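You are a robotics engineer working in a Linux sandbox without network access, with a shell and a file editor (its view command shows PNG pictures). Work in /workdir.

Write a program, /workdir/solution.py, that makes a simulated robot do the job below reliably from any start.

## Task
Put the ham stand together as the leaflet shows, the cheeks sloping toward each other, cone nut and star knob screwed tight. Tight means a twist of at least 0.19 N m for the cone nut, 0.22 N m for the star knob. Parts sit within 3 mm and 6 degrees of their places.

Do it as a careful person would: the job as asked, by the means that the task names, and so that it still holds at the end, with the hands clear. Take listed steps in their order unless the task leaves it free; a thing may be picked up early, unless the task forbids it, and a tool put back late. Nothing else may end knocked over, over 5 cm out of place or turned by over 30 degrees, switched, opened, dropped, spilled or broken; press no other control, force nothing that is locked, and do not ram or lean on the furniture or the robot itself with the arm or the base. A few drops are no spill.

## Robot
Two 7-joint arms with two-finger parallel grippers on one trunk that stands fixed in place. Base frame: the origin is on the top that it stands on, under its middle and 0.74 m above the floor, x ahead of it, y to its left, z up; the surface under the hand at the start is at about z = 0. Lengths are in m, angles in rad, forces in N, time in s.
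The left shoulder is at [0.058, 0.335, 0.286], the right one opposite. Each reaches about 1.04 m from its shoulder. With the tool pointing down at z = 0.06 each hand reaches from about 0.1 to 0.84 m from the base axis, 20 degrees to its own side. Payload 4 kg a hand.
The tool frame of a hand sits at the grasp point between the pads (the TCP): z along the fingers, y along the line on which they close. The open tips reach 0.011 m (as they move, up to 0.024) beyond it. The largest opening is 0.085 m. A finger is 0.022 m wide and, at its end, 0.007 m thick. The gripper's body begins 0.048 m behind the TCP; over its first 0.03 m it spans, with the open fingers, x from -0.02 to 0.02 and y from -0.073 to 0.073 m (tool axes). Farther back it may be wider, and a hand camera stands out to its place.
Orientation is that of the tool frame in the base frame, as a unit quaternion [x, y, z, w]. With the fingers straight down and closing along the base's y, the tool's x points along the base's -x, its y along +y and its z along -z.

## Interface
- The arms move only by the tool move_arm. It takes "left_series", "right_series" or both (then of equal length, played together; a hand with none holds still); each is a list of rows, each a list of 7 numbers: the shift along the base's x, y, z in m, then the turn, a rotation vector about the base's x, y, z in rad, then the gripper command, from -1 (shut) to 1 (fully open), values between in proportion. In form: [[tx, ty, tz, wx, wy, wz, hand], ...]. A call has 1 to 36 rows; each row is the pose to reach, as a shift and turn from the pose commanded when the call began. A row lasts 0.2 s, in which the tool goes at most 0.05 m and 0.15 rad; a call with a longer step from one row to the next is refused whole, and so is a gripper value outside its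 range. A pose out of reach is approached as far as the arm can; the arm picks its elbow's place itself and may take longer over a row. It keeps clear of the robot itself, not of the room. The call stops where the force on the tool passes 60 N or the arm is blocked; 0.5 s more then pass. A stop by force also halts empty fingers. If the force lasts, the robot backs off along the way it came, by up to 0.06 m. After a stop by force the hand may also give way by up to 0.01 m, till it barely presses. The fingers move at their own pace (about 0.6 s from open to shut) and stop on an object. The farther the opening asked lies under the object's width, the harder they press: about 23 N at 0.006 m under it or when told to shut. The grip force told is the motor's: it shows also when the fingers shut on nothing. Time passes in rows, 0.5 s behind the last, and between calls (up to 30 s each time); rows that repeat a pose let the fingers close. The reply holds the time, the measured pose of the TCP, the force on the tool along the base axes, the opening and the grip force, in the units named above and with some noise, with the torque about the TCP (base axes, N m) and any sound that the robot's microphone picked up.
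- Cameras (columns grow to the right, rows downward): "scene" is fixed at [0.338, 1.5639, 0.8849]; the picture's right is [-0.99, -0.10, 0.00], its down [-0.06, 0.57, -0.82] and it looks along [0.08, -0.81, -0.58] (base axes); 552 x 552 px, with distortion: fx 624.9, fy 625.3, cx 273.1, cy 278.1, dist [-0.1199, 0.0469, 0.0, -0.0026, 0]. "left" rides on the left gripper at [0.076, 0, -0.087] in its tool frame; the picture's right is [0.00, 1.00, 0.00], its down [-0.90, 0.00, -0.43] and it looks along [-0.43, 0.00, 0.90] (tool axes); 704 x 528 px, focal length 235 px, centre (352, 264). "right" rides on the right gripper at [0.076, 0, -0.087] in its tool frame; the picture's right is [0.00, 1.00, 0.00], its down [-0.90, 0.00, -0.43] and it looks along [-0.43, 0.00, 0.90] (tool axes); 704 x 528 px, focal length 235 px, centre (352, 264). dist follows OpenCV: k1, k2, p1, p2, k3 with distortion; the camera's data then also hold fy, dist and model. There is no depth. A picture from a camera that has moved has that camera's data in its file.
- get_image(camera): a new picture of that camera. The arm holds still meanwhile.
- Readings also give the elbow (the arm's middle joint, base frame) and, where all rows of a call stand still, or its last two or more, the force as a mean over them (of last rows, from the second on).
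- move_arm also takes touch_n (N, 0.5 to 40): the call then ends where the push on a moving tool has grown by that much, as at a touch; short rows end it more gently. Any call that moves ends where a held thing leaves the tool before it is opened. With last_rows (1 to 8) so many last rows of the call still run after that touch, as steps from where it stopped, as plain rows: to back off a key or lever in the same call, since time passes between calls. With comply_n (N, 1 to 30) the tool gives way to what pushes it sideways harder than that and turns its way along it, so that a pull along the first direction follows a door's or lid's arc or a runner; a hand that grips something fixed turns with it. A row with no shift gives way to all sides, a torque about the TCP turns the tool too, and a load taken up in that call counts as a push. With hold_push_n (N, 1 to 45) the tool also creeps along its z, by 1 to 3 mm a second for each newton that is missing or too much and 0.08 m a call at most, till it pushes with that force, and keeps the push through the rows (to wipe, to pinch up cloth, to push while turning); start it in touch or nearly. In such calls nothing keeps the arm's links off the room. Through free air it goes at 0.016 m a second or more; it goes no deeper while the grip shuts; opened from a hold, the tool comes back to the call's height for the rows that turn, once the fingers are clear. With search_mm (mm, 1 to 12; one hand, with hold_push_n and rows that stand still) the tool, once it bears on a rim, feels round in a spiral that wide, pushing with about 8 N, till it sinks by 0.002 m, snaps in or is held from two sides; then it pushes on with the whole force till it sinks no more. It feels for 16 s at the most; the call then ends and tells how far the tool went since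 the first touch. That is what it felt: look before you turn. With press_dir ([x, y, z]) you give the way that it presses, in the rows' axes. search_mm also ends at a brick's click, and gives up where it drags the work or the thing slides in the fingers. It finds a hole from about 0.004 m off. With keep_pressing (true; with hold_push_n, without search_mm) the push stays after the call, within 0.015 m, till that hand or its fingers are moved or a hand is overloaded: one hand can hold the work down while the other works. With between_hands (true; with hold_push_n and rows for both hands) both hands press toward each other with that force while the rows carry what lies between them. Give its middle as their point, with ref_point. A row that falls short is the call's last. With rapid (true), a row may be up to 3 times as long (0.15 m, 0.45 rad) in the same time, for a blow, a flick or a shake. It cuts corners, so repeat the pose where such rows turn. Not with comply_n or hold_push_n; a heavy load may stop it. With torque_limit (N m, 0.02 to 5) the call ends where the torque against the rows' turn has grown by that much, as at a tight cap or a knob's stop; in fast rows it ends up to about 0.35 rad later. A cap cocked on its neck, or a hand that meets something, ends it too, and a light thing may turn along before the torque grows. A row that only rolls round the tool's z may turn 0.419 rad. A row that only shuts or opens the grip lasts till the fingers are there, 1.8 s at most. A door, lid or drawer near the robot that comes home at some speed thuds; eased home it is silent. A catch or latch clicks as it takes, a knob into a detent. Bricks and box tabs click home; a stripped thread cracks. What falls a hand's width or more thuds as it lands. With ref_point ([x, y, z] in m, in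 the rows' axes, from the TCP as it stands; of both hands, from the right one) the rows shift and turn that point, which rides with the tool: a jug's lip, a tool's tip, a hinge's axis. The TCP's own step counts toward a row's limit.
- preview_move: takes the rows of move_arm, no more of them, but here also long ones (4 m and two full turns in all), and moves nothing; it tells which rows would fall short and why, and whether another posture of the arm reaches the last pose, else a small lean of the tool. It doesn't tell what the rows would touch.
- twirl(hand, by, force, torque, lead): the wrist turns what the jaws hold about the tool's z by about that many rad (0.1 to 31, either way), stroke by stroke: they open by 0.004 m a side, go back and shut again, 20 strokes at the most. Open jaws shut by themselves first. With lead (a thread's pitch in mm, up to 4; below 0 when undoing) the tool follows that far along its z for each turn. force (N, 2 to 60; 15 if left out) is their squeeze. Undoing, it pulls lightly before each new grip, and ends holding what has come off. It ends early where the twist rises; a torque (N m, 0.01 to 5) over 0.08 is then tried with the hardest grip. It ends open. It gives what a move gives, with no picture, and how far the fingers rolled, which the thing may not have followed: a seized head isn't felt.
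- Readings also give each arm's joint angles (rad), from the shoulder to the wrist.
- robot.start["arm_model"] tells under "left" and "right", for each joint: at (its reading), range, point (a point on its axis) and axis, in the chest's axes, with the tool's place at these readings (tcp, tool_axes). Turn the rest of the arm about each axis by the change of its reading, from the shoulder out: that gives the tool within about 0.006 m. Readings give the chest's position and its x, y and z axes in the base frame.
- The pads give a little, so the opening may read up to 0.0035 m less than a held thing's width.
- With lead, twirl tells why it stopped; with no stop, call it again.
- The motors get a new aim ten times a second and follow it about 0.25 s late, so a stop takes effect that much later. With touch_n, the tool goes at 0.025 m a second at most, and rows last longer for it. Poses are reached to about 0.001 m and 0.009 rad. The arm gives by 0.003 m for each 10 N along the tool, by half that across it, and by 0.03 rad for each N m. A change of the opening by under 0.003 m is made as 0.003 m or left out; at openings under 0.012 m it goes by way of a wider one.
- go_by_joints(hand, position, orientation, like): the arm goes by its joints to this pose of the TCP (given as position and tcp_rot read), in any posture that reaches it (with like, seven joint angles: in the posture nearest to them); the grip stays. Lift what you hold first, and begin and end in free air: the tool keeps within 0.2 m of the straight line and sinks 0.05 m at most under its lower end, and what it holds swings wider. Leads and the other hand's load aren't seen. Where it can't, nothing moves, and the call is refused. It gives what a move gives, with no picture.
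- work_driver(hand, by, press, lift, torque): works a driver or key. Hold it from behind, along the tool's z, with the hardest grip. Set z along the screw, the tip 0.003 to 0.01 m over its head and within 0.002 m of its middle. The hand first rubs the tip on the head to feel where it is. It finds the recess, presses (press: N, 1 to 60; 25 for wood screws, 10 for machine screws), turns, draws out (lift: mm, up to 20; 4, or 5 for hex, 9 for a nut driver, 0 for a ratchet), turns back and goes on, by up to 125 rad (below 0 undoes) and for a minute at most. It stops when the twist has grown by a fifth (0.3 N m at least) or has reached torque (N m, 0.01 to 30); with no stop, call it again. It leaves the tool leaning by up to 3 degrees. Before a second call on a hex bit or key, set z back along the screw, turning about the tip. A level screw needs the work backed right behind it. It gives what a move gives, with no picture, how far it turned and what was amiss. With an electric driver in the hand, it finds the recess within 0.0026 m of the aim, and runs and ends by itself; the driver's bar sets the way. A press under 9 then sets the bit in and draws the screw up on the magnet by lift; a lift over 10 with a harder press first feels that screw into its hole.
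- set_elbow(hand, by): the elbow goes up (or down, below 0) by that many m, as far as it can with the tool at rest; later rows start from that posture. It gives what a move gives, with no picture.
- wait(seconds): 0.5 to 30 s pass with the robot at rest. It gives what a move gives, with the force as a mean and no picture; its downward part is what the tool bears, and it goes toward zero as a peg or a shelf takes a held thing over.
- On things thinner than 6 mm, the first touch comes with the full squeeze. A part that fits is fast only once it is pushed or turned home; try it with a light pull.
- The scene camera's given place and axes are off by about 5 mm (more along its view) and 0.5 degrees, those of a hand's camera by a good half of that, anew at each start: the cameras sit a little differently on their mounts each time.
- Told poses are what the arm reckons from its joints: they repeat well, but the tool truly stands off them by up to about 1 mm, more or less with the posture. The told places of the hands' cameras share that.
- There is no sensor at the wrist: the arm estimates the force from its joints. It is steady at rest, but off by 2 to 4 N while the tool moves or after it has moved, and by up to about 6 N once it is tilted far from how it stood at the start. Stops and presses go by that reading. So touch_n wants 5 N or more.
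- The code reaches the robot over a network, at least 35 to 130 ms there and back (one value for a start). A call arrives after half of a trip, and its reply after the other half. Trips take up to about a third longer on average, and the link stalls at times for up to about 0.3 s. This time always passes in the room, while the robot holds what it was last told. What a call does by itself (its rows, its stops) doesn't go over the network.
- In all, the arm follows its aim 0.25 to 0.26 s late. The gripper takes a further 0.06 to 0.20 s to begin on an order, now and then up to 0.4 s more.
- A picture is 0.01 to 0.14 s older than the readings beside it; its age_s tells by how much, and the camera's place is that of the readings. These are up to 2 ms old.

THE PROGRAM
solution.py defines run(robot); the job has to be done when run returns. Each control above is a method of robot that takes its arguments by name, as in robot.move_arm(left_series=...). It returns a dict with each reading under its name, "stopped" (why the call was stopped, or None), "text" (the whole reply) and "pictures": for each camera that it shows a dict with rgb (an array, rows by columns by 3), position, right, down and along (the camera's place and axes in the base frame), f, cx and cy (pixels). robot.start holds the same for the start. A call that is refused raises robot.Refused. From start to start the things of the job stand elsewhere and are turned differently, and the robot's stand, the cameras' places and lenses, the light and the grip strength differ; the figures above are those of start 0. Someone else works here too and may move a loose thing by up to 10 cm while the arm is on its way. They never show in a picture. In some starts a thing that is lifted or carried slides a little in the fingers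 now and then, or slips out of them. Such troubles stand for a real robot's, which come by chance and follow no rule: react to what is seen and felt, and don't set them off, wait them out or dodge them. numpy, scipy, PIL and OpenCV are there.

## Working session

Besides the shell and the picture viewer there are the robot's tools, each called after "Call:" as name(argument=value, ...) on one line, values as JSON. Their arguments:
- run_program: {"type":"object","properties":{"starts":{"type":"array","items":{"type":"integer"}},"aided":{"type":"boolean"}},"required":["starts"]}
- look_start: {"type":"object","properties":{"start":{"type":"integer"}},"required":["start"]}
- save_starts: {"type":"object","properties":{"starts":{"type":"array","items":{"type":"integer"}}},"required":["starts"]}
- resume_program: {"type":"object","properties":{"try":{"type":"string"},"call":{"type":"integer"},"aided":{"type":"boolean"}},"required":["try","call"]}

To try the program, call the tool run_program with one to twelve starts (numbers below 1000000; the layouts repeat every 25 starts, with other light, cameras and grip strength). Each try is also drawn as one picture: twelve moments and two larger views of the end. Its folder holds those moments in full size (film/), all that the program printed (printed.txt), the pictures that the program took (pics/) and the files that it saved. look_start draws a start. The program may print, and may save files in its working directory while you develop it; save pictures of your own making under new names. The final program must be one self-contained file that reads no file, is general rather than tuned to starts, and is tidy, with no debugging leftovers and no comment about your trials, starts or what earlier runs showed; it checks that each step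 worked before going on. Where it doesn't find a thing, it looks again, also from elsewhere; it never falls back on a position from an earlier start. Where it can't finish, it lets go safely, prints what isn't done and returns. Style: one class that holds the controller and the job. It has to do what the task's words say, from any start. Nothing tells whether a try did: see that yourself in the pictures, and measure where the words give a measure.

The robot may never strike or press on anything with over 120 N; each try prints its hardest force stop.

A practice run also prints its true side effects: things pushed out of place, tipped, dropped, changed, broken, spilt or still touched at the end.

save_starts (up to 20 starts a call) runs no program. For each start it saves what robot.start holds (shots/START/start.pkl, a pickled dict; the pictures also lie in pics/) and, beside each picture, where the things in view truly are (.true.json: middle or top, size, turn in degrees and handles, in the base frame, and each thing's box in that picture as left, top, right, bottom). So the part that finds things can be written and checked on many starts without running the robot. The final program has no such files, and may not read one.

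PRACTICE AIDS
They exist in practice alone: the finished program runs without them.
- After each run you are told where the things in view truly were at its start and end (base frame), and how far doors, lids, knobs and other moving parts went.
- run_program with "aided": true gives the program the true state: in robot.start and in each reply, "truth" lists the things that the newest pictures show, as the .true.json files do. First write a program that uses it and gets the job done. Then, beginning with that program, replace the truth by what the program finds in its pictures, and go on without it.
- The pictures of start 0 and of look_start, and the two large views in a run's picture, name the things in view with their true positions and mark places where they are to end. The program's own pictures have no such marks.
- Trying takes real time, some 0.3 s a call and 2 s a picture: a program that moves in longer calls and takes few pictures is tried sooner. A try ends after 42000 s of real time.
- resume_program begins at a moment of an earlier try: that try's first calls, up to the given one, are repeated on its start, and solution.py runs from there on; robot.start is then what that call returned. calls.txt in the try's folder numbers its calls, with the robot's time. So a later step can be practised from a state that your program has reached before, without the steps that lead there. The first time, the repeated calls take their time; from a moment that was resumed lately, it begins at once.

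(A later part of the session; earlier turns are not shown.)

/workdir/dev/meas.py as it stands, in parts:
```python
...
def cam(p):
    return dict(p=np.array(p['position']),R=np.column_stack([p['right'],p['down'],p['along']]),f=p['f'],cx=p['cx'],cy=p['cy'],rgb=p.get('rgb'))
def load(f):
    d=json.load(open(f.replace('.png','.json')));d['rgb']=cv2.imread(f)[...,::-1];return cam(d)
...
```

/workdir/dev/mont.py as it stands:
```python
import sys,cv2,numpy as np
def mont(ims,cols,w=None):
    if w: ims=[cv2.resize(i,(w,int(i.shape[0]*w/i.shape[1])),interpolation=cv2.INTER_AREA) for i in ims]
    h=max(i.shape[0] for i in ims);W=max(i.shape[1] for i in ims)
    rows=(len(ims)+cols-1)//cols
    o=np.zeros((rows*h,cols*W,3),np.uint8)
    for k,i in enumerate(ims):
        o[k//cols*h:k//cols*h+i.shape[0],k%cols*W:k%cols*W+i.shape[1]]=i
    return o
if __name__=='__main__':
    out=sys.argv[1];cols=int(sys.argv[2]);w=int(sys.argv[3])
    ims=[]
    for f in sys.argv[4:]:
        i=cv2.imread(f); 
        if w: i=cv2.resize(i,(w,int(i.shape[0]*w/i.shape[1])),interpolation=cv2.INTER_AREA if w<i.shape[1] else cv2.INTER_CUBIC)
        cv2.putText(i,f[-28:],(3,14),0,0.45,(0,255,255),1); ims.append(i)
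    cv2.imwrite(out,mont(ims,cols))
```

View /workdir/v/a.png

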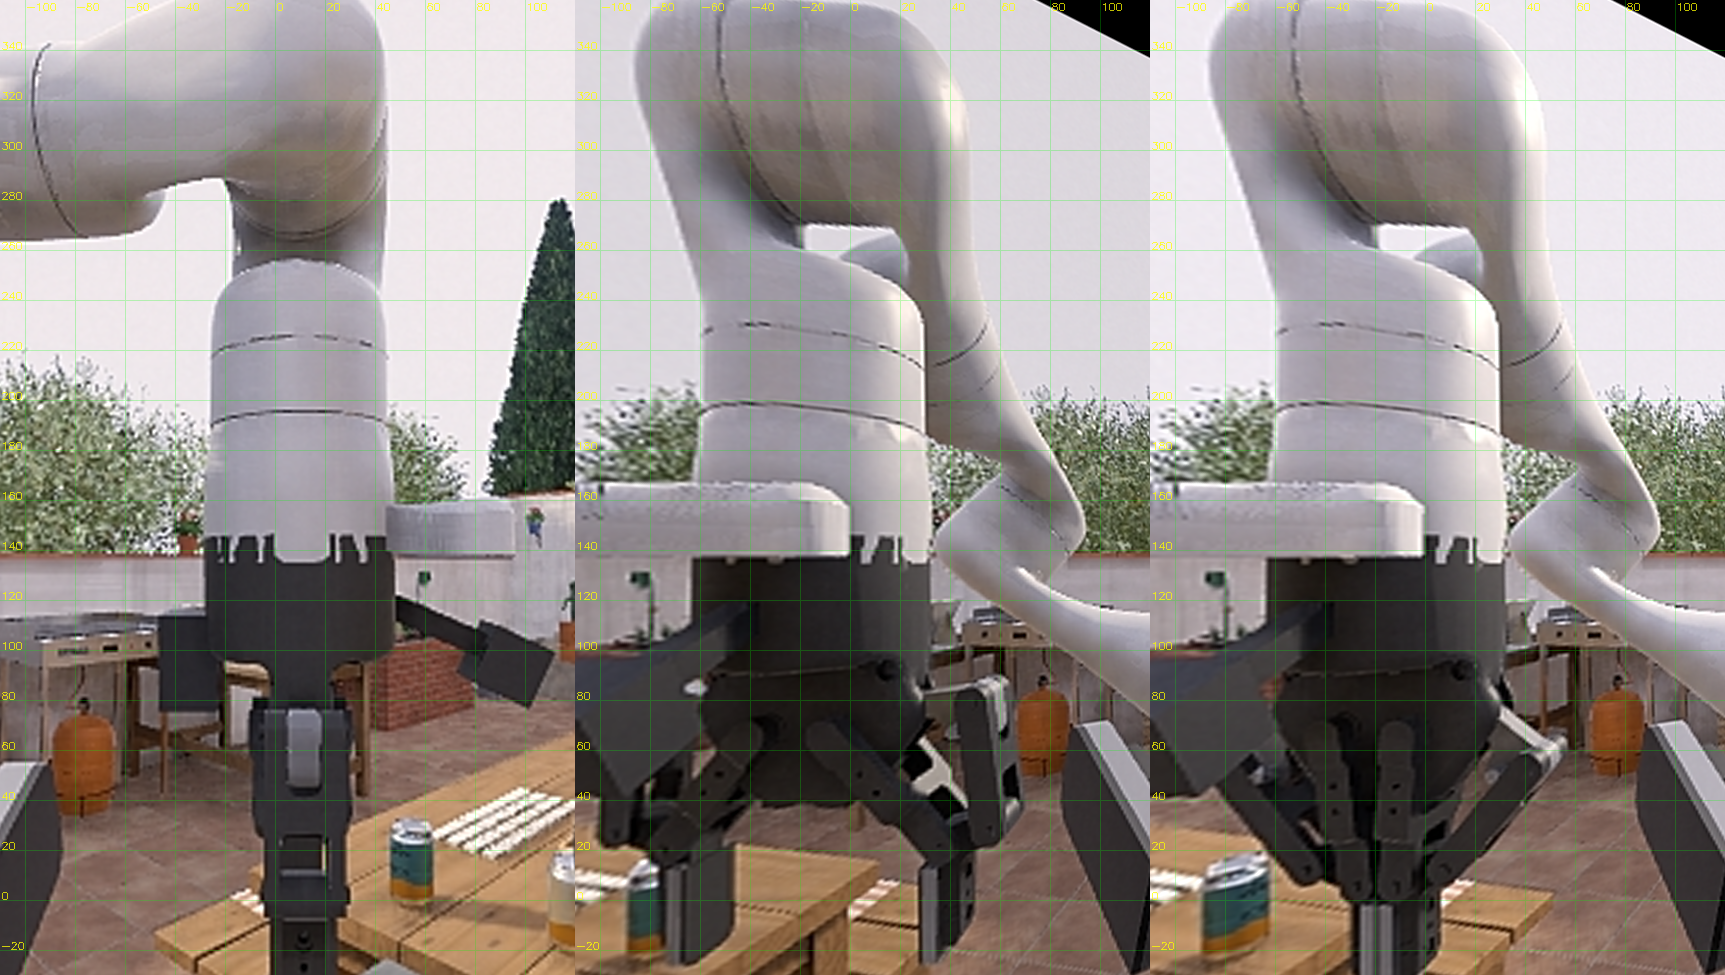

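```bash
cd /workdir
mkdir -p dev/src; cat > dev/src/a_geometry.py <<'E'
import itertools
from types import SimpleNamespace as Record

import cv2
import numpy as np
from scipy import ndimage
from scipy.spatial import ConvexHull
from scipy.spatial.transform import Rotation

X, Y, Z = np.eye(3)
MM = 0.001


# ---------------------------------------------------------------- poses

def pose(position=(0, 0, 0), turn=(0, 0, 0)):
    """A 4 x 4 pose from a position and a rotation vector; both may be stacks."""
    position, turn = np.broadcast_arrays(np.asarray(position, float), np.asarray(turn, float))
    result = np.zeros(position.shape[:-1] + (4, 4))
    axes = Rotation.from_rotvec(turn.reshape(-1, 3).copy()).as_matrix()
    result[..., :3, :3] = axes.reshape(position.shape + (3,))
    result[..., :3, 3] = position
    result[..., 3, 3] = 1
    return result


def spin(angle, axis=Z):
    return pose(turn=np.multiply.outer(angle, axis))


def inverse(frame):
    return np.linalg.inv(frame)


def carry(frame, points):
    """Points given in a frame (or a stack of frames), in that frame's parent."""
    return points @ np.swapaxes(frame[..., :3, :3], -1, -2) + frame[..., None, :3, 3]


def turn_between(first, second):
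    """The rotation vector, in parent axes, that takes one pose's axes to another's."""
    return Rotation.from_matrix(second[..., :3, :3] @ np.swapaxes(first[..., :3, :3], -1, -2)).as_rotvec()


def length(vectors):
    return np.linalg.norm(vectors, axis=-1)


def unit(vectors):
    return vectors / np.maximum(length(vectors), 1e-12)[..., None]


def dot(first, second):
    return np.sum(first * second, axis=-1)


def heading(vectors):
    return np.arctan2(vectors[..., 1], vectors[..., 0])


# ---------------------------------------------------------------- shapes (sizes in mm)

def box(x, y, z):
    """The corners of a box; each side is a width about zero or a (low, high) pair."""
    sides = [side if np.ndim(side) else (-side / 2, side / 2) for side in (x, y, z)]
    return np.array(list(itertools.product(*sides)), float)


def ring(radius, z, count=24, x=0.0):
    angles = np.arange(count) * 2 * np.pi / count
    return np.column_stack([x + radius * np.cos(angles), radius * np.sin(angles), np.full(count, z)])


def lathe(*profile, count=24, x=0.0):
    return np.vstack([ring(radius, z, count, x) for radius, z in profile])


def window(x, y, z, wide, deep):
    return np.array([[x + i * wide / 2, y + j * deep / 2, z] for i, j in ((1, 1), (-1, 1), (-1, -1), (1, -1))])


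def shape(solids, marks=()):
    """Convex solids, and closed outlines on faces that look up, as a table of edges."""
    planes, edges = [], []
    for index, corners in enumerate(solids):
        hull = ConvexHull(corners * MM)
        planes.append(np.unique(hull.equations.round(7), axis=0))
        found = {}
        for facet, beside in enumerate(hull.neighbors):
            for corner, other in enumerate(beside):
                normals = hull.equations[[facet, other], :3]
                if normals[0] @ normals[1] < 0.9999:
                    found[tuple(sorted(np.delete(hull.simplices[facet], corner)))] = normals
        for ends, normals in sorted(found.items()):
            edges.append((hull.points[list(ends)], normals, normals[0] @ normals[1] < 0.94, index))
    for outline in marks:
        for ends in zip(outline * MM, np.roll(outline, -1, axis=0) * MM):
            edges.append((ends, (Z, Z), True, 0))
    ends, normals, sharp, owner = map(np.array, zip(*edges))
    return Record(ends=ends, normals=normals, sharp=sharp, owner=owner, planes=planes,
                  solids=[corners * MM for corners in solids])
E
cat > dev/src/c_vision.py <<'E'


# ---------------------------------------------------------------- seeing

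def make_view(picture):
    """A picture as a pinhole view: its told place, its lens and its brightness and colour planes."""
    rgb = np.asarray(picture["rgb"], np.uint8)
    focal, centre = picture["f"], np.array([picture["cx"], picture["cy"]]) - 0.5
    if picture.get("dist") is not None:
        lens = np.array([[focal, 0, centre[0]], [0, picture.get("fy", focal), centre[1]], [0, 0, 1]])
        ideal = np.array([[focal, 0, centre[0]], [0, focal, centre[1]], [0, 0, 1]])
        rgb = cv2.undistort(rgb, lens, np.asarray(picture["dist"], float), None, ideal)
    told = pose(picture["position"])
    axes = np.column_stack([picture["right"], picture["down"], picture["along"]])
    told[:3, :3] = Rotation.from_matrix(axes).as_matrix()
    red, green, blue = cv2.split(cv2.GaussianBlur(rgb.astype(np.float32), (0, 0), 0.7))
    planes = np.dstack([(red + green + blue) / 3, 0.9 * (red - blue), 1.1 * green - 0.55 * (red + blue)])
    return Record(rgb=rgb, planes=planes, focal=focal, centre=centre, told=told, mount=np.eye(4), screens=[])


def eye_of(view):
    return view.told @ view.mount


def project(view, local):
    """Pixels of points given in the camera's frame, and whether they lie in the picture."""
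    pixels = view.centre + view.focal * local[..., :2] / np.maximum(local[..., 2:], 1e-3)
    height, width = view.rgb.shape[:2]
    inside = (local[..., 2] > 0.02) & (pixels > 3).all(-1) & (pixels < (width - 4, height - 4)).all(-1)
    return pixels, inside


def sample(image, pixels):
    pixels = pixels.astype(np.float32)
    return cv2.remap(image, pixels[..., 0], pixels[..., 1], cv2.INTER_LINEAR, borderMode=cv2.BORDER_REPLICATE)


def screened(points, eye, planes, skin=0.0):
    """Whether a convex solid, grown by skin, stands between each point and the eye."""
    start = points @ planes[:, :3].T + planes[:, 3] - skin
    rate = (eye - points) @ planes[:, :3].T
    crossing = -start / np.where(np.abs(rate) < 1e-12, 1e-12, rate)
    enters = np.where(rate < 0, crossing, 0).max(axis=1).clip(0)
    leaves = np.where(rate >= 0, crossing, 1).min(axis=1).clip(None, 1)
    return enters < leaves


def visible_edges(model, place, view, spacing=3.0):
    """Points along the edges of a model that a view can show, with their directions and edge numbers."""
    eye = (inverse(place) @ eye_of(view))[:3, 3]
    middles = model.ends.mean(axis=1)
    facing = dot(model.normals, unit(eye - middles)[:, None]) > 0.02
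    outline = facing[:, 0] != facing[:, 1]
    spans = model.ends[:, 1] - model.ends[:, 0]
    pixels = view.focal * length(np.cross(spans, unit(eye - middles))) / length(eye - middles)
    counts = np.where(outline | (model.sharp & facing[:, 0]), np.ceil(pixels / spacing), 0).astype(int)
    edge = np.repeat(np.arange(len(counts)), counts)
    share = (np.arange(len(edge)) - np.repeat(np.cumsum(counts) - counts, counts) + 0.5) / counts[edge]
    points = model.ends[edge, 0] + share[:, None] * spans[edge]
    seen = project(view, carry(inverse(eye_of(view)) @ place, points))[1]
    for index, planes in enumerate(model.planes):
        seen &= (model.owner[edge] == index) | ~screened(points, eye, planes, 0.05 * MM)
    for frame, solids, skin in view.screens:
        local = inverse(frame) @ place
        for planes in solids:
            seen[seen] = ~screened(carry(local, points[seen]), carry(local, eye[None])[0], planes, skin)
    edge = edge[seen]
    return Record(points=points[seen], along=unit(spans[edge]), edge=edge, share=share[seen],
                  weight=(pixels[edge] / counts[edge] / spacing), outline=outline[edge])


def nearest_edges(view, pixels, normals, reach):
    """For each pixel, how far along its normal the picture's edge lies, and how clear that edge is (0 to 1)."""
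    steps = np.arange(-2 * int(reach) - 3, 2 * int(reach) + 4) * 0.5
    line = pixels[:, None] + steps[:, None] * normals[:, None]
    aside = normals[:, None, ::-1] * (1, -1)
    profile = sum(sample(view.planes, line + shift * aside) for shift in (-1, 0, 1)) / 3
    slope = length(profile[:, 2:] - profile[:, :-2])
    before, peak, after = slope[:, :-2], slope[:, 1:-1], slope[:, 2:]
    contrast = peak / (profile[:, 2:-2, 0] + 40)
    clear = np.where((peak > before) & (peak >= after), contrast ** 2 / (contrast ** 2 + 0.035 ** 2), 0)
    merit = clear * contrast ** 0.25 * np.exp(-0.5 * (steps[2:-2] / (0.7 * reach)) ** 2)
    best = np.arange(len(pixels)), merit.argmax(axis=1)
    bend = np.minimum(before[best] - 2 * peak[best] + after[best], -1e-6)
    between = (0.25 * (before[best] - after[best]) / bend).clip(-0.25, 0.25)
    return steps[2:-2][best[1]] + between, clear[best]


def edge_terms(model, place, view, reach):
    """Gaps between a model's edges and the picture's, and their rates for a twist of the camera."""
    edges = visible_edges(model, place, view)
    if len(edges.points) < 5:
        return None
    frame = inverse(eye_of(view)) @ place
    local = carry(frame, edges.points)
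    pixels = project(view, local)[0]
    normals = unit(project(view, carry(frame, edges.points + 1e-4 * edges.along))[0] - pixels)[:, ::-1] * (1, -1)
    edges.gap, edges.clear = nearest_edges(view, pixels, normals, reach)
    depth = local[:, 2:]
    pull = view.focal / depth * np.column_stack([normals, -dot(normals, local[:, :2] / depth)])
    edges.rates = np.hstack([pull, np.cross(local, pull)])
    edges.pixels, edges.across = pixels, normals
    return edges


def twist_map(frame):
    """Takes a twist (shift, turn) about a frame's origin and axes into the frame's parent."""
    axes, origin = frame[:3, :3], frame[:3, 3]
    return np.block([[axes, np.cross(origin, axes.T).T], [np.zeros((3, 3)), axes]])


def fit(model, place, views, freedom, pivot=None, reaches=(6, 4, 3, 2, 2, 2), calibrate=False):
    """Moves a model till its edges lie on those of the views.

    freedom gives the doubt of the first guess, as three shifts and three turns about pivot.
    With calibrate, the mount that the views share is corrected too.
    Returns the place and the share of its edges that the pictures confirm.
    """
    pivot = pose(place[:3, 3]) if pivot is None else pivot
    doubt = np.concatenate([freedom, MOUNT_DOUBT if calibrate else []])
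    moved, support = np.zeros(len(doubt)), 0.0
    for reach in reaches:
        rates, gaps, weights, clear = [], [], [], []
        for view in views:
            terms = edge_terms(model, place, view, reach)
            if terms is not None:
                own = terms.rates @ twist_map(inverse(eye_of(view)) @ pivot)
                rates.append(np.hstack([own, -terms.rates]) if calibrate else own)
                gaps.append(terms.gap)
                weights.append(terms.weight)
                clear.append(terms.clear)
        if not rates:
            return place, 0.0
        rates, (gaps, weights, clear) = np.vstack(rates) * doubt, map(np.concatenate, (gaps, weights, clear))
        step = np.zeros(len(doubt))
        for scale in (reach, 0.5 * reach, 0.3 * reach, 0.3 * reach):
            trust = weights * clear / (1 + ((gaps - rates @ step) / scale) ** 2) ** 2
            step = np.linalg.solve(rates.T * trust @ rates + np.eye(len(doubt)), rates.T @ (trust * gaps) - moved)
        moved += step
        support = np.average(clear * np.exp(-0.5 * (gaps - rates @ step) ** 2), weights=weights)
        step = step * doubt
        place = pivot @ pose(step[:3], step[3:6]) @ inverse(pivot) @ place
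        if calibrate:
            views[0].mount[:] = views[0].mount @ pose(step[6:9], step[9:])
    return place, support


MOUNT_DOUBT = (0.004, 0.004, 0.004, 0.008, 0.008, 0.008)
E
cat > dev/dims.py <<'E'
import sys,json,pickle
exec(open('/workdir/dev/src/a_geometry.py').read());exec(open('/workdir/dev/src/c_vision.py').read())
from scipy.optimize import least_squares
from mont import mont
def loadpng(f):
    d=json.load(open(f.replace('.png','.json')));d['rgb']=cv2.imread(f)[...,::-1].copy();return d
def draw(model,place,view,size=480,pad=12,pts=True):
    e=visible_edges(model,place,view,1.5)
    px=project(view,carry(inverse(eye_of(view))@place,e.points))[0]
    if not len(px): return np.zeros((size,size,3),np.uint8)
    c=(px.min(0)+px.max(0))/2;s=size/((px.max(0)-px.min(0)).max()+2*pad)
    M=np.array([[s,0,size/2-s*c[0]],[0,s,size/2-s*c[1]]])
    im=cv2.warpAffine(np.ascontiguousarray(view.rgb[...,::-1]),M,(size,size),flags=cv2.INTER_CUBIC)
    if pts:
      for p in px*s+M[:,2]: cv2.circle(im,(int(p[0]*16),int(p[1]*16)),14,(0,255,0),-1,cv2.LINE_AA,4)
    return im
def fitdims(make,D,free,place,views,dof=(0,1,5),reaches=(4,3,2,2,2)):
    D=dict(D)
    for reach in reaches:
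        m=make(D);T=[(v,edge_terms(m,place,v,reach)) for v in views];T=[t for t in T if t[1] is not None]
        def pl(x):
            t=np.zeros(6);t[list(dof)]=x[len(free):];return pose(place[:3,3]+t[:3]*MM,t[3:]*.01)@pose(-place[:3,3])@place
        def res(x):
            mm=make({**D,**{k:D[k]+d for k,d in zip(free,x)}});r=[]
            assert len(mm.ends)==len(m.ends)
            for v,t in T:
                P=mm.ends[t.edge,0]*(1-t.share[:,None])+mm.ends[t.edge,1]*t.share[:,None]
                px=project(v,carry(inverse(eye_of(v))@pl(x),P))[0]
                r.append((dot(px-t.pixels,t.across)-t.gap)*np.sqrt(t.clear*t.weight))
            return np.concatenate(r+[x*.3])
        o=least_squares(res,np.zeros(len(free)+len(dof)),loss='cauchy',f_scale=reach*.25,diff_step=None,x_scale=1,jac=lambda x:np.column_stack([(res(x+.02*e)-res(x))/.02 for e in np.eye(len(x))]),max_nfev=8)
        for k,d in zip(free,o.x):D[k]+=d
        place=pl(o.x)
    print({k:round(float(D[k]),2) for k in free},place[:3,3].round(4),np.degrees(heading(place[:3,0])).round(2),'med',np.median(abs(o.fun)).round(2))
    return D,place
def at(x,y,yaw,z=0): return pose((x,y,z),(0,0,np.radians(yaw)))
def views_of(pics,mount):
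    V=[make_view(p) for p in pics]
    for v in V:
        v.mount=mount
        v.screens=[(v.told,[shape([box(400,(17,200),(30,122))]).planes[0]],0)]
    return V
def mkboard(D): return shape([box(D['L'],D['W'],(0,40)),lathe((D['sr'],40),(D['sr'],D['sh']),count=12,x=D['sx'])],[window(D['px'],0,40,D['pw'],D['pw'])]+[window(D['cx'],s*D['cy'],40,D['cl'],D['cw']) for s in(1,-1)])
BD=dict(L=350,W=150,sr=3.5,sh=52,sx=-105,px=125,pw=25,cx=-5,cy=47,cl=41,cw=12)
E
cat > dev/m1.py <<'E'
from dims import *
o=pickle.load(open('runs/008_start0/e1.pkl','rb'))
mount=np.eye(4)
V=views_of([e[2] for e in o[2:6]]+[loadpng('shots/0/pics/000_left.png')]+[loadpng(f'runs/006_start0/pics/{f}') for f in []],mount)
P=at(.445,.381,-134)
m=shape([box(350,150,(0,40))])
for i in range(2):
    P,s=fit(m,P,V,[.01,.01,0,0,0,.03],reaches=(12,8,6,4,3,2,2),calibrate=True);print(P[:3,3],np.degrees(heading(P[:3,0])),s,mount[:3,3],turn_between(np.eye(4),mount))
D,P=fitdims(mkboard,BD,list(BD),P,V,reaches=(9,6,4,3,2,2))
P,s=fit(mkboard(D),P,V,[.01,.01,0,0,0,.03],calibrate=True);print(P[:3,3],np.degrees(heading(P[:3,0])),s,mount[:3,3],turn_between(np.eye(4),mount))
D,P=fitdims(mkboard,D,list(BD),P,V)
pickle.dump(mount,open('dev/mount0L.pkl','wb'))
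cv2.imwrite('v/a.png',mont([draw(mkboard(D),P,v,800) for v in V[:4]],2))
E
PYTHONPATH=dev python3 dev/m1.py
```

```text
Traceback (most recent call last):
  File "/workdir/dev/m1.py", line 1, in <module>
    from dims import *
  File "/workdir/dev/dims.py", line 2, in <module>
    exec(open('/workdir/dev/src/a_geometry.py').read());exec(open('/workdir/dev/src/c_vision.py').read())
    ~~~~^^^^^^^^^^^^^^^^^^^^^^^^^^^^^^^^^^^^^^^^^^^^^^^
  File "<string>", line 4, in <module>
ModuleNotFoundError: No module named 'cv2'
```

View /workdir/v/a.png

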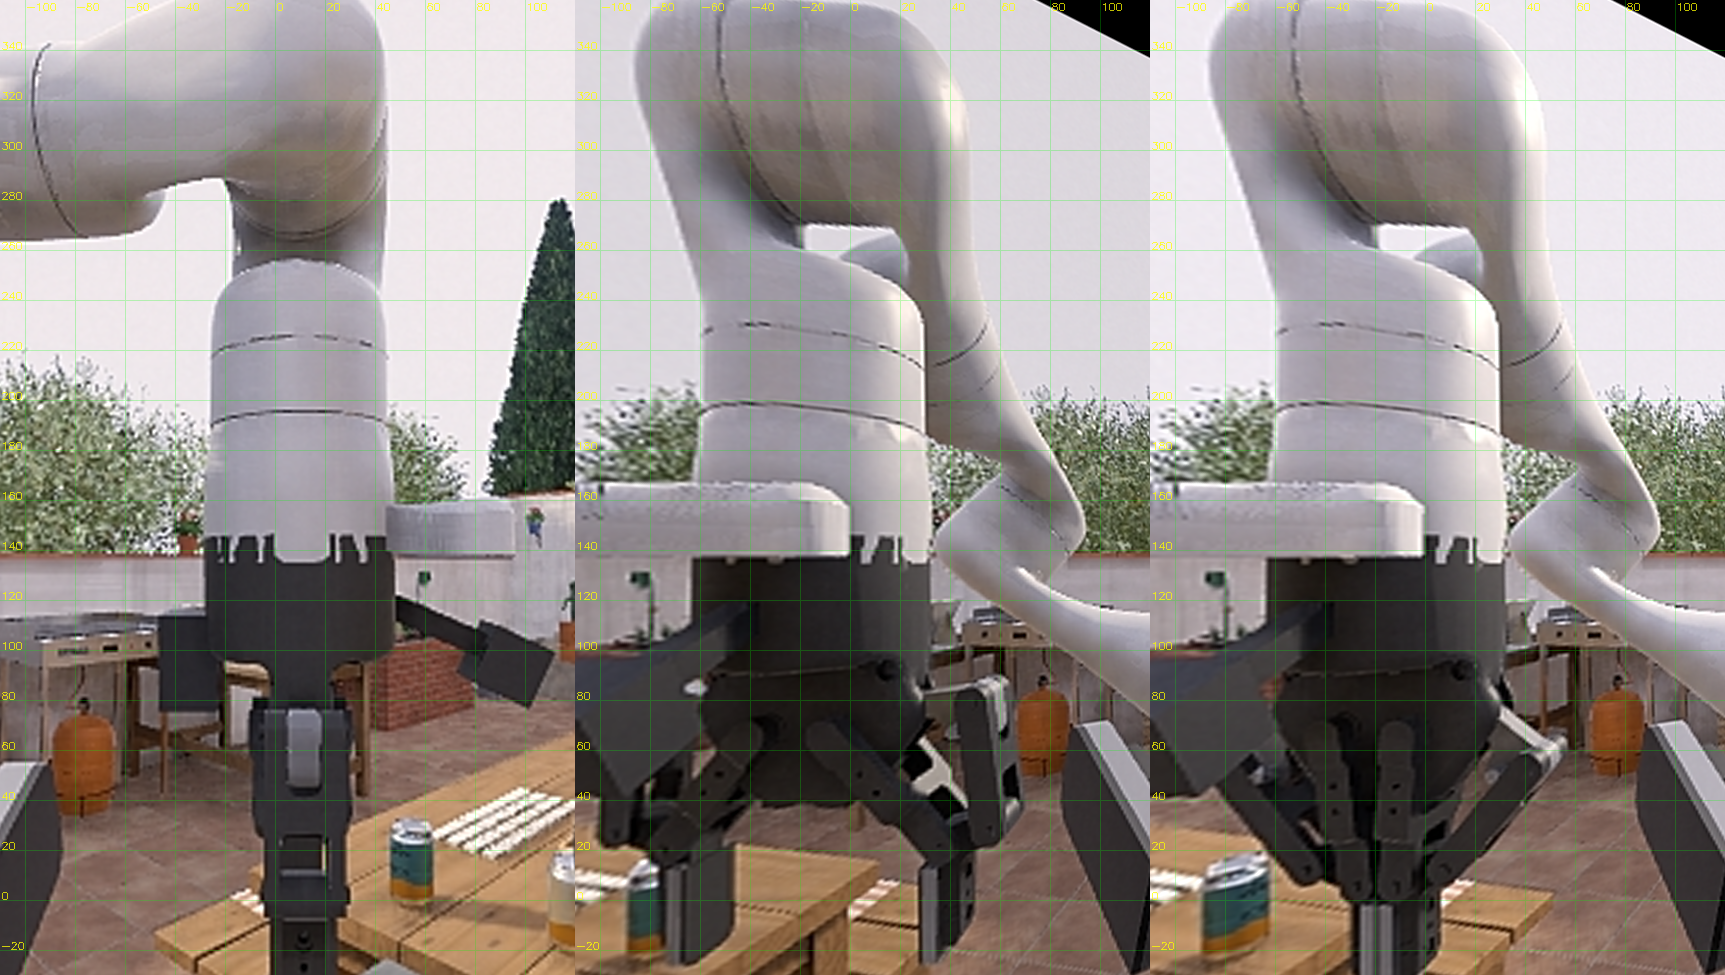

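```bash
cd /workdir; rm v/a.png; python3 dev/m1.py
```

```text
[0.44545511 0.38498987 0.        ] -133.65236880624423 0.5901276005898382 [-0.00806965 -0.00636399 -0.00484143] [-0.00366051  0.02097664  0.00215249]
[0.44227954 0.3777737  0.        ] -133.43024350470975 0.7601272405961526 [-0.00471374 -0.00362711 -0.01353655] [ 0.00320643  0.01083813 -0.00556319]
{'L': 349.79, 'W': 150.2, 'sr': 3.11, 'sh': 42.19, 'sx': -106.42, 'px': 125.74, 'pw': 24.98, 'cx': -6.94, 'cy': 48.15, 'cl': 40.77, 'cw': 12.54} [0.4422 0.3778 0.    ] -133.44 med 0.22
[0.44264177 0.37810411 0.        ] -133.49561468385798 0.7031624847429352 [-0.00371041 -0.00278064 -0.01327732] [ 0.00776521  0.00613205 -0.00596213]
{'L': 349.55, 'W': 150.35, 'sr': 3.23, 'sh': 41.52, 'sx': -106.06, 'px': 126.21, 'pw': 24.89, 'cx': -6.47, 'cy': 48.17, 'cl': 40.79, 'cw': 12.63} [0.4426 0.3781 0.    ] -133.48 med 0.21
```

View /workdir/v/a.png

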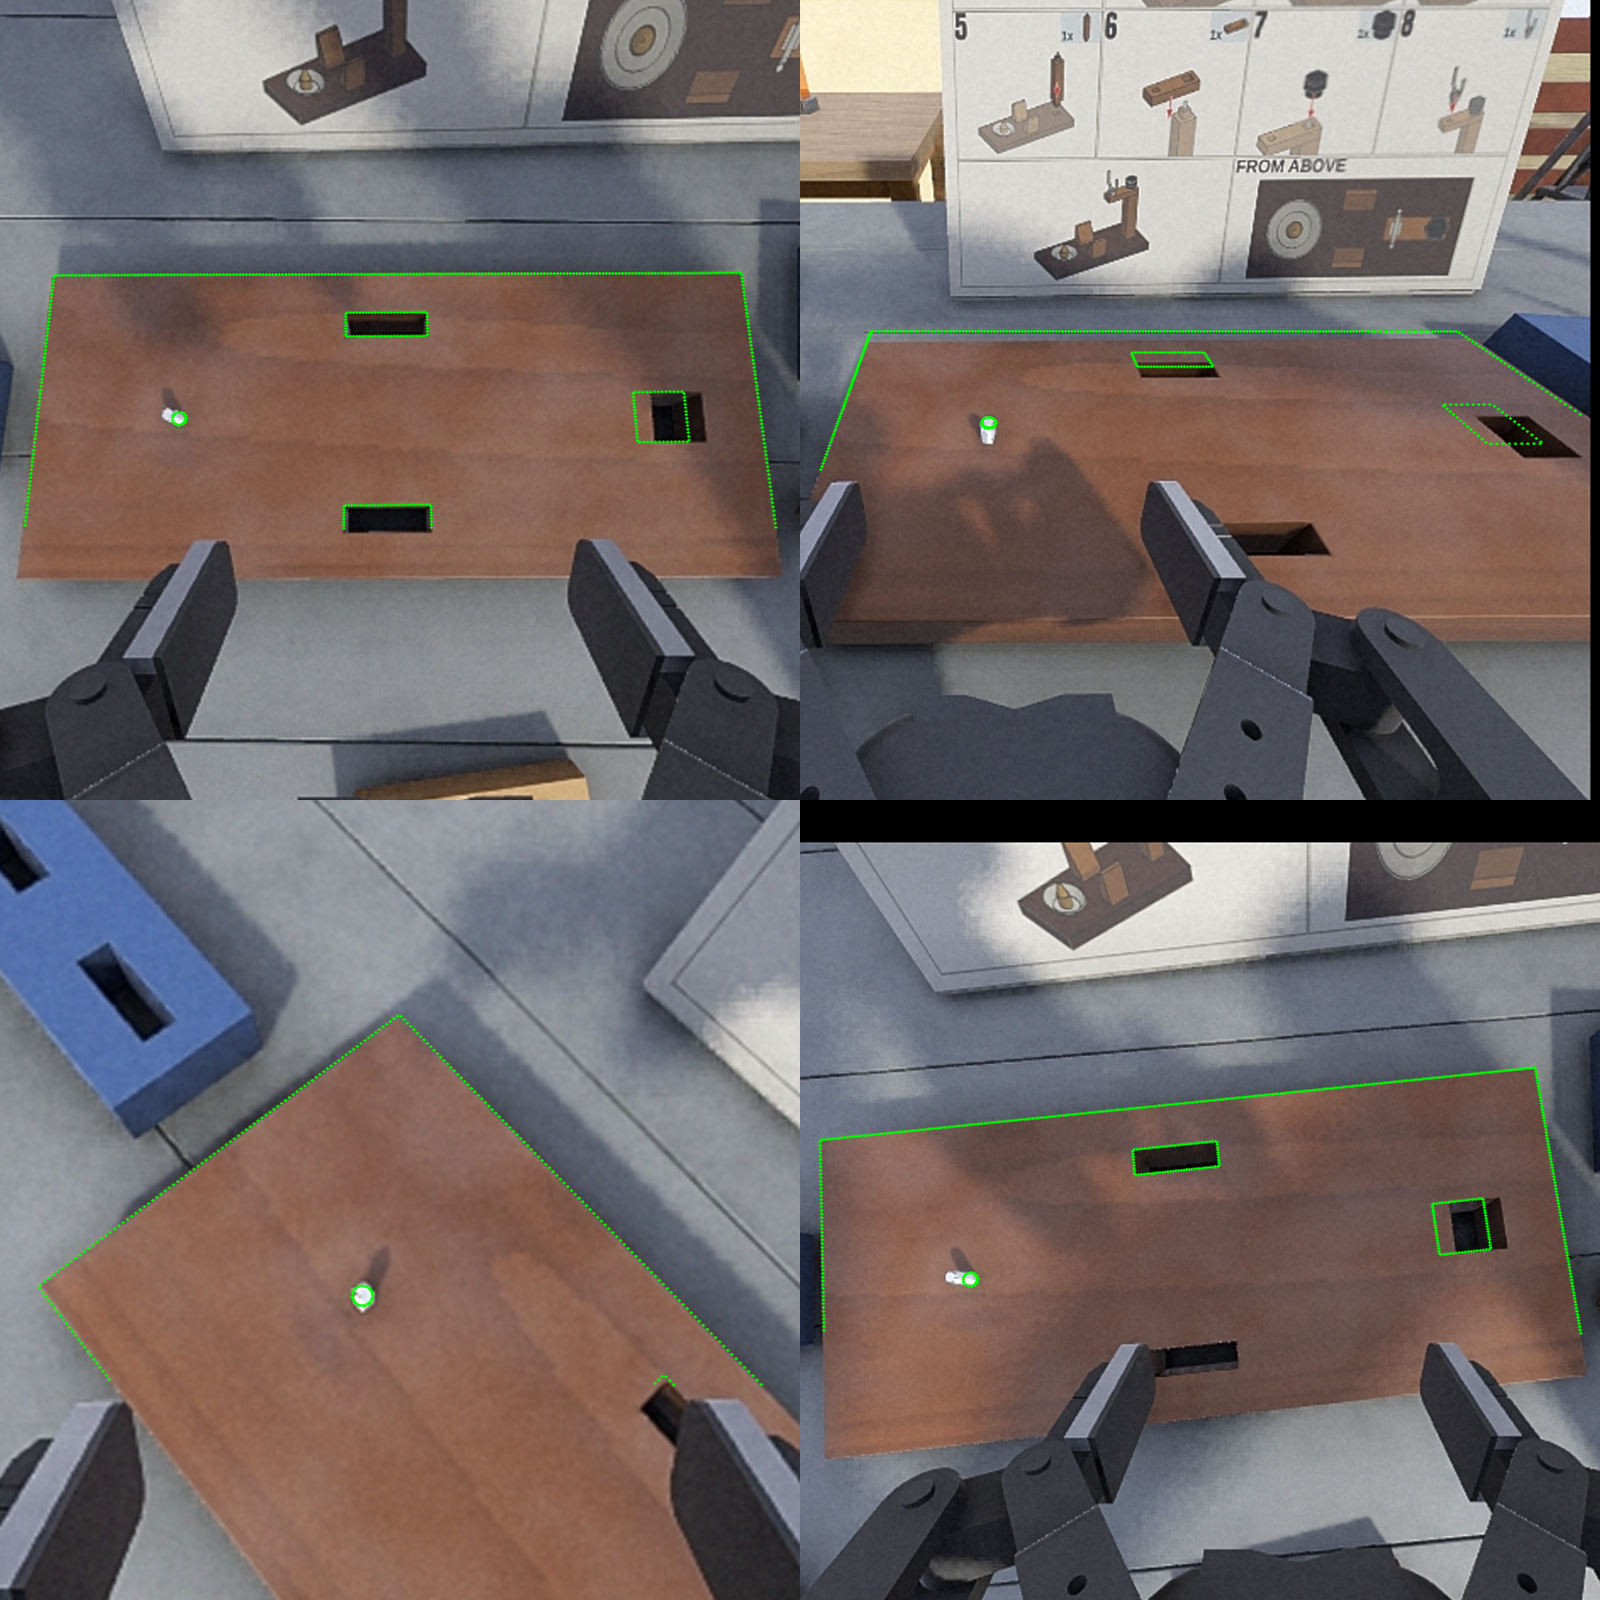

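```bash
cd /workdir; rm v/a.png; cat >> dev/dims.py <<'E'
def mkboard(D): return shape([box(D['L'],D['W'],(0,D['T'])),lathe((D['sr'],D['T']),(D['sr'],D['sh']),count=12,x=D['sx'])],[window(D['px'],0,D['T'],D['pw'],D['pw'])]+[window(D['cx'],s*D['cy'],D['T'],D['cl'],D['cw']) for s in(1,-1)])
BD=dict(L=350,W=150,T=26,sr=3.,sh=40,sx=-105,px=135,pw=25,cx=-6,cy=48,cl=41,cw=12.6)
E
cat > dev/m1.py <<'E'
from dims import *
o=pickle.load(open('runs/008_start0/e1.pkl','rb'))
mount=np.eye(4)
V=views_of([e[2] for e in o[2:6]]+[loadpng('shots/0/pics/000_left.png')],mount)
P=at(.445,.381,-134);D=BD
for i in range(4):
    P,s=fit(mkboard(D),P,V,[.01,.01,0,0,0,.03],reaches=(12,8,6,4,3,2,2) if i==0 else (3,2,2),calibrate=True);print(P[:3,3],np.degrees(heading(P[:3,0])),s,mount[:3,3],turn_between(np.eye(4),mount))
    D,P=fitdims(mkboard,D,list(BD)[2:],P,V)
pickle.dump(mount,open('dev/mount0L.pkl','wb'))
cv2.imwrite('v/a.png',mont([draw(mkboard(D),P,v,600) for v in V[:3]],3))
E
python3 dev/m1.py
```

```text
[0.44322194 0.38039461 0.        ] -134.3398638117639 0.83022243033246 [-0.00370702 -0.00012126  0.00068067] [0.00612869 0.00137014 0.00745997]
{'T': 26.02, 'sr': 3.0, 'sh': 37.24, 'sx': -105.45, 'px': 134.93, 'pw': 24.8, 'cx': -5.38, 'cy': 48.0, 'cl': 40.8, 'cw': 12.61} [0.4432 0.3804 0.    ] -134.33 med 0.24
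[0.44331689 0.38045572 0.        ] -134.34995030925933 0.842984360095722 [-0.00393407 -0.00019555  0.00064863] [0.00584838 0.0017146  0.00767699]
{'T': 26.03, 'sr': 3.03, 'sh': 37.16, 'sx': -105.5, 'px': 134.93, 'pw': 24.8, 'cx': -5.4, 'cy': 48.01, 'cl': 40.79, 'cw': 12.61} [0.4433 0.3805 0.    ] -134.34 med 0.23
[0.44331227 0.38045598 0.        ] -134.34934763465102 0.8433822388734498 [-0.00395368 -0.00019959  0.00063677] [0.00583071 0.00176864 0.00767404]
{'T': 26.04, 'sr': 3.04, 'sh': 37.1, 'sx': -105.5, 'px': 134.93, 'pw': 24.8, 'cx': -5.4, 'cy': 48.01, 'cl': 40.79, 'cw': 12.61} [0.4433 0.3805 0.    ] -134.34 med 0.22
[0.44331406 0.38045411 0.        ] -134.34703764131183 0.8430658744105971 [-0.00395171 -0.00020213  0.00062942] [0.00583078 0.00176084 0.00763901]
{'T': 26.04, 'sr': 3.06, 'sh': 37.02, 'sx': -105.49, 'px': 134.93, 'pw': 24.8, 'cx': -5.4, 'cy': 48.01, 'cl': 40.79, 'cw': 12.61} [0.4433 0.3805 0.    ] -134.34 med 0.22
```

View /workdir/v/a.png

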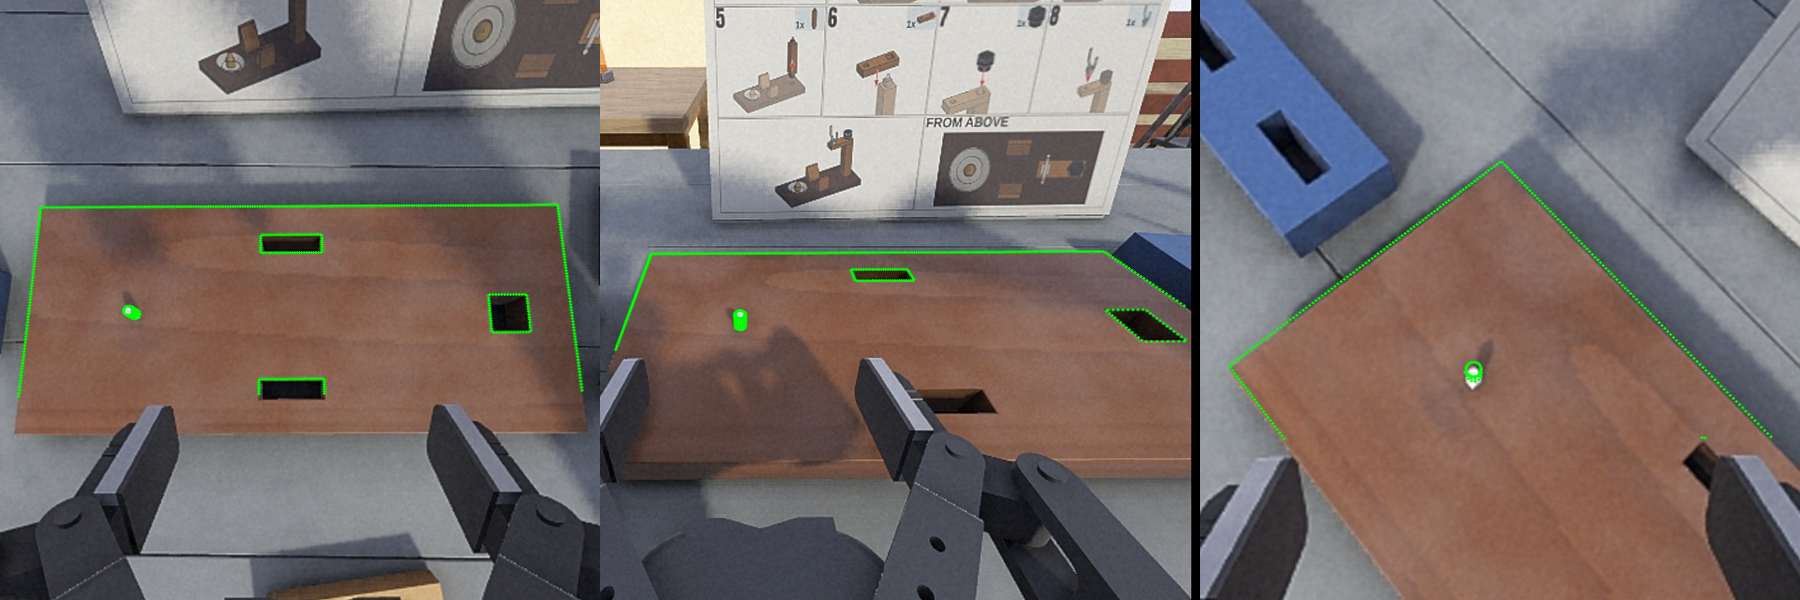

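```bash
cd /workdir; rm v/a.png
cat >> dev/dims.py <<'E'
BD.update(sx=-105,cx=-5,pw=24.8,cl=40.8,cw=12.8)
def mkpost(D): return shape([box(36,36,(D['z1'],D['z2'])),box(24,24,(0,D['z1'])),box(D['tw'],D['tw'],(D['z2'],D['z3'])),lathe((D['sr'],D['z3']),(D['sr'],200),count=12)])
PD=dict(z1=20,z2=172,z3=188,tw=20,sr=4)
def mkarm(D): return shape([box(106,36,(0,18))],[window(D['bx'],0,18,D['bw'],D['bw']),window(D['sx'],0,18,D['sw'],D['sw'])])
AD=dict(bx=-35,bw=20.8,sx=37,sw=12.8)
def mkblock(D): return shape([box(190,80,(0,26))],[window(D['bx'],0,26,D['bw'],D['bw'])])
KD=dict(bx=-55,bw=25)
def mkknob(D):
    def lobes(r,z):
        a=(np.arange(6)[:,None]*60+np.array([-1,1])*D['la']).ravel()*np.pi/180
        return np.column_stack([r*np.cos(a),r*np.sin(a),np.full(12,z)])
    return shape([np.vstack([lobes(D['r'],D['z1']),lobes(D['r'],D['z2']),lobes(D['r']-D['ch'],28)]),lathe((D['hr'],0),(D['hr'],D['z1']))])
ND=dict(r=21,z1=12,z2=25,ch=2,hr=13,la=7)
def mkhoof(D):
    a=np.radians([0,22.5,45,67.5,90]);S=[]
    for s in(1,-1):
        def sec(y,z,t):
            b=np.arange(10)*np.pi/5
            return np.column_stack([D['tr']*np.cos(b),s*(y+D['tr']*np.sin(b)*np.sin(t)),z-D['tr']*np.sin(b)*np.cos(t)])
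        C=[sec(D['R']*np.sin(t),D['z0']+D['R']*(1-np.cos(t)),t) for t in a]+[sec(D['R'],D['top'],a[-1])]
        S+=[np.vstack(p) for p in zip(C,C[1:])]
    return shape([box(D['cx'],D['cy'],(16,D['cz'])),box(12,12,(0,16))]+S)
HD=dict(cx=18,cy=18,cz=24,tr=4,R=27,z0=27,top=78)
E
cat > dev/m2.py <<'E'
from dims import *
o=pickle.load(open('runs/005_start4/e1.pkl','rb'))
mount=np.eye(4)
V=views_of([e[2] for e in o]+[loadpng('shots/4/pics/000_left.png')]+[loadpng(f'runs/004_start4/pics/{k}_left.png') for k in('005',)],mount)
P=at(.543,-.251,143)
P,s=fit(mkboard(BD),P,[V[i] for i in(0,1,2,8,9)],[.001,.001,0,0,0,.01],reaches=(8,6,4,3,2,2),calibrate=True);print(P[:3,3],s,mount[:3,3],turn_between(np.eye(4),mount))
Pb=at(.182,-.118,147)
Pb,s=fit(shape([box(190,80,(0,26))]),Pb,V,[.001,.001,0,0,0,.01],reaches=(6,4,3,2,2),calibrate=True);print(Pb[:3,3],s,mount[:3,3],turn_between(np.eye(4),mount))
pickle.dump(mount,open('dev/mount4L.pkl','wb'))
ims=[]
D,P=fitdims(mkblock,KD,list(KD),Pb,[V[i] for i in(3,5,6)],reaches=(9,6,4,2,2))
D,P=fitdims(mkpost,PD,list(PD),at(.319,.148,98),V[:3],reaches=(5,4,3,2,2));ims+=[draw(mkpost(D),P,v) for v in V[1:3]]
D,P=fitdims(mkarm,AD,list(AD),at(.263,-.002,106+180),[V[i] for i in(3,4,6)],reaches=(8,5,3,2,2));ims+=[draw(mkarm(D),P,V[3])]
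D,P=fitdims(mkknob,ND,list(ND),at(.114,.017,-59),[V[i] for i in(4,5,6,7)],reaches=(5,4,3,2,2));ims+=[draw(mkknob(D),P,V[i]) for i in(4,7)]
D,P=fitdims(mkhoof,HD,list(HD),at(.136,-.088,147,.01),[V[i] for i in(0,5,6,7)],reaches=(5,4,3,2,2));ims+=[draw(mkhoof(D),P,V[i]) for i in(5,6,7)]
cv2.imwrite('v/a.png',mont(ims,4))
E
python3 dev/m2.py
```

```text
[ 0.5434838  -0.25312949  0.        ] 0.8879511507197122 [ 1.11284444e-03 -2.83777957e-05  9.48525086e-04] [-0.00242014  0.00161285 -0.00416618]
[ 0.18211826 -0.11952788  0.        ] 0.7792262910350226 [0.00014525 0.0011961  0.00026326] [ 0.00178264  0.00353842 -0.0028306 ]
{'bx': -59.16, 'bw': 26.28} [ 0.1823 -0.1193  0.    ] 147.05 med 0.37
{'z1': 24.5, 'z2': 170.57, 'z3': 186.54, 'tw': 18.17, 'sr': 4.02} [0.3196 0.1467 0.    ] 97.32 med 0.4
{'bx': -34.95, 'bw': 18.69, 'sx': 34.61, 'sw': 12.67} [ 0.2625 -0.0032  0.    ] -73.82 med 0.26
{'r': 20.93, 'z1': 13.77, 'z2': 24.87, 'ch': 2.95, 'hr': 15.01, 'la': 3.97} [0.1135 0.0159 0.    ] -59.5 med 0.29
{'cx': 17.48, 'cy': 21.6, 'cz': 27.99, 'tr': 4.04, 'R': 26.96, 'z0': 30.23, 'top': 78.21} [ 0.1362 -0.0893  0.01  ] 146.76 med 0.37
```

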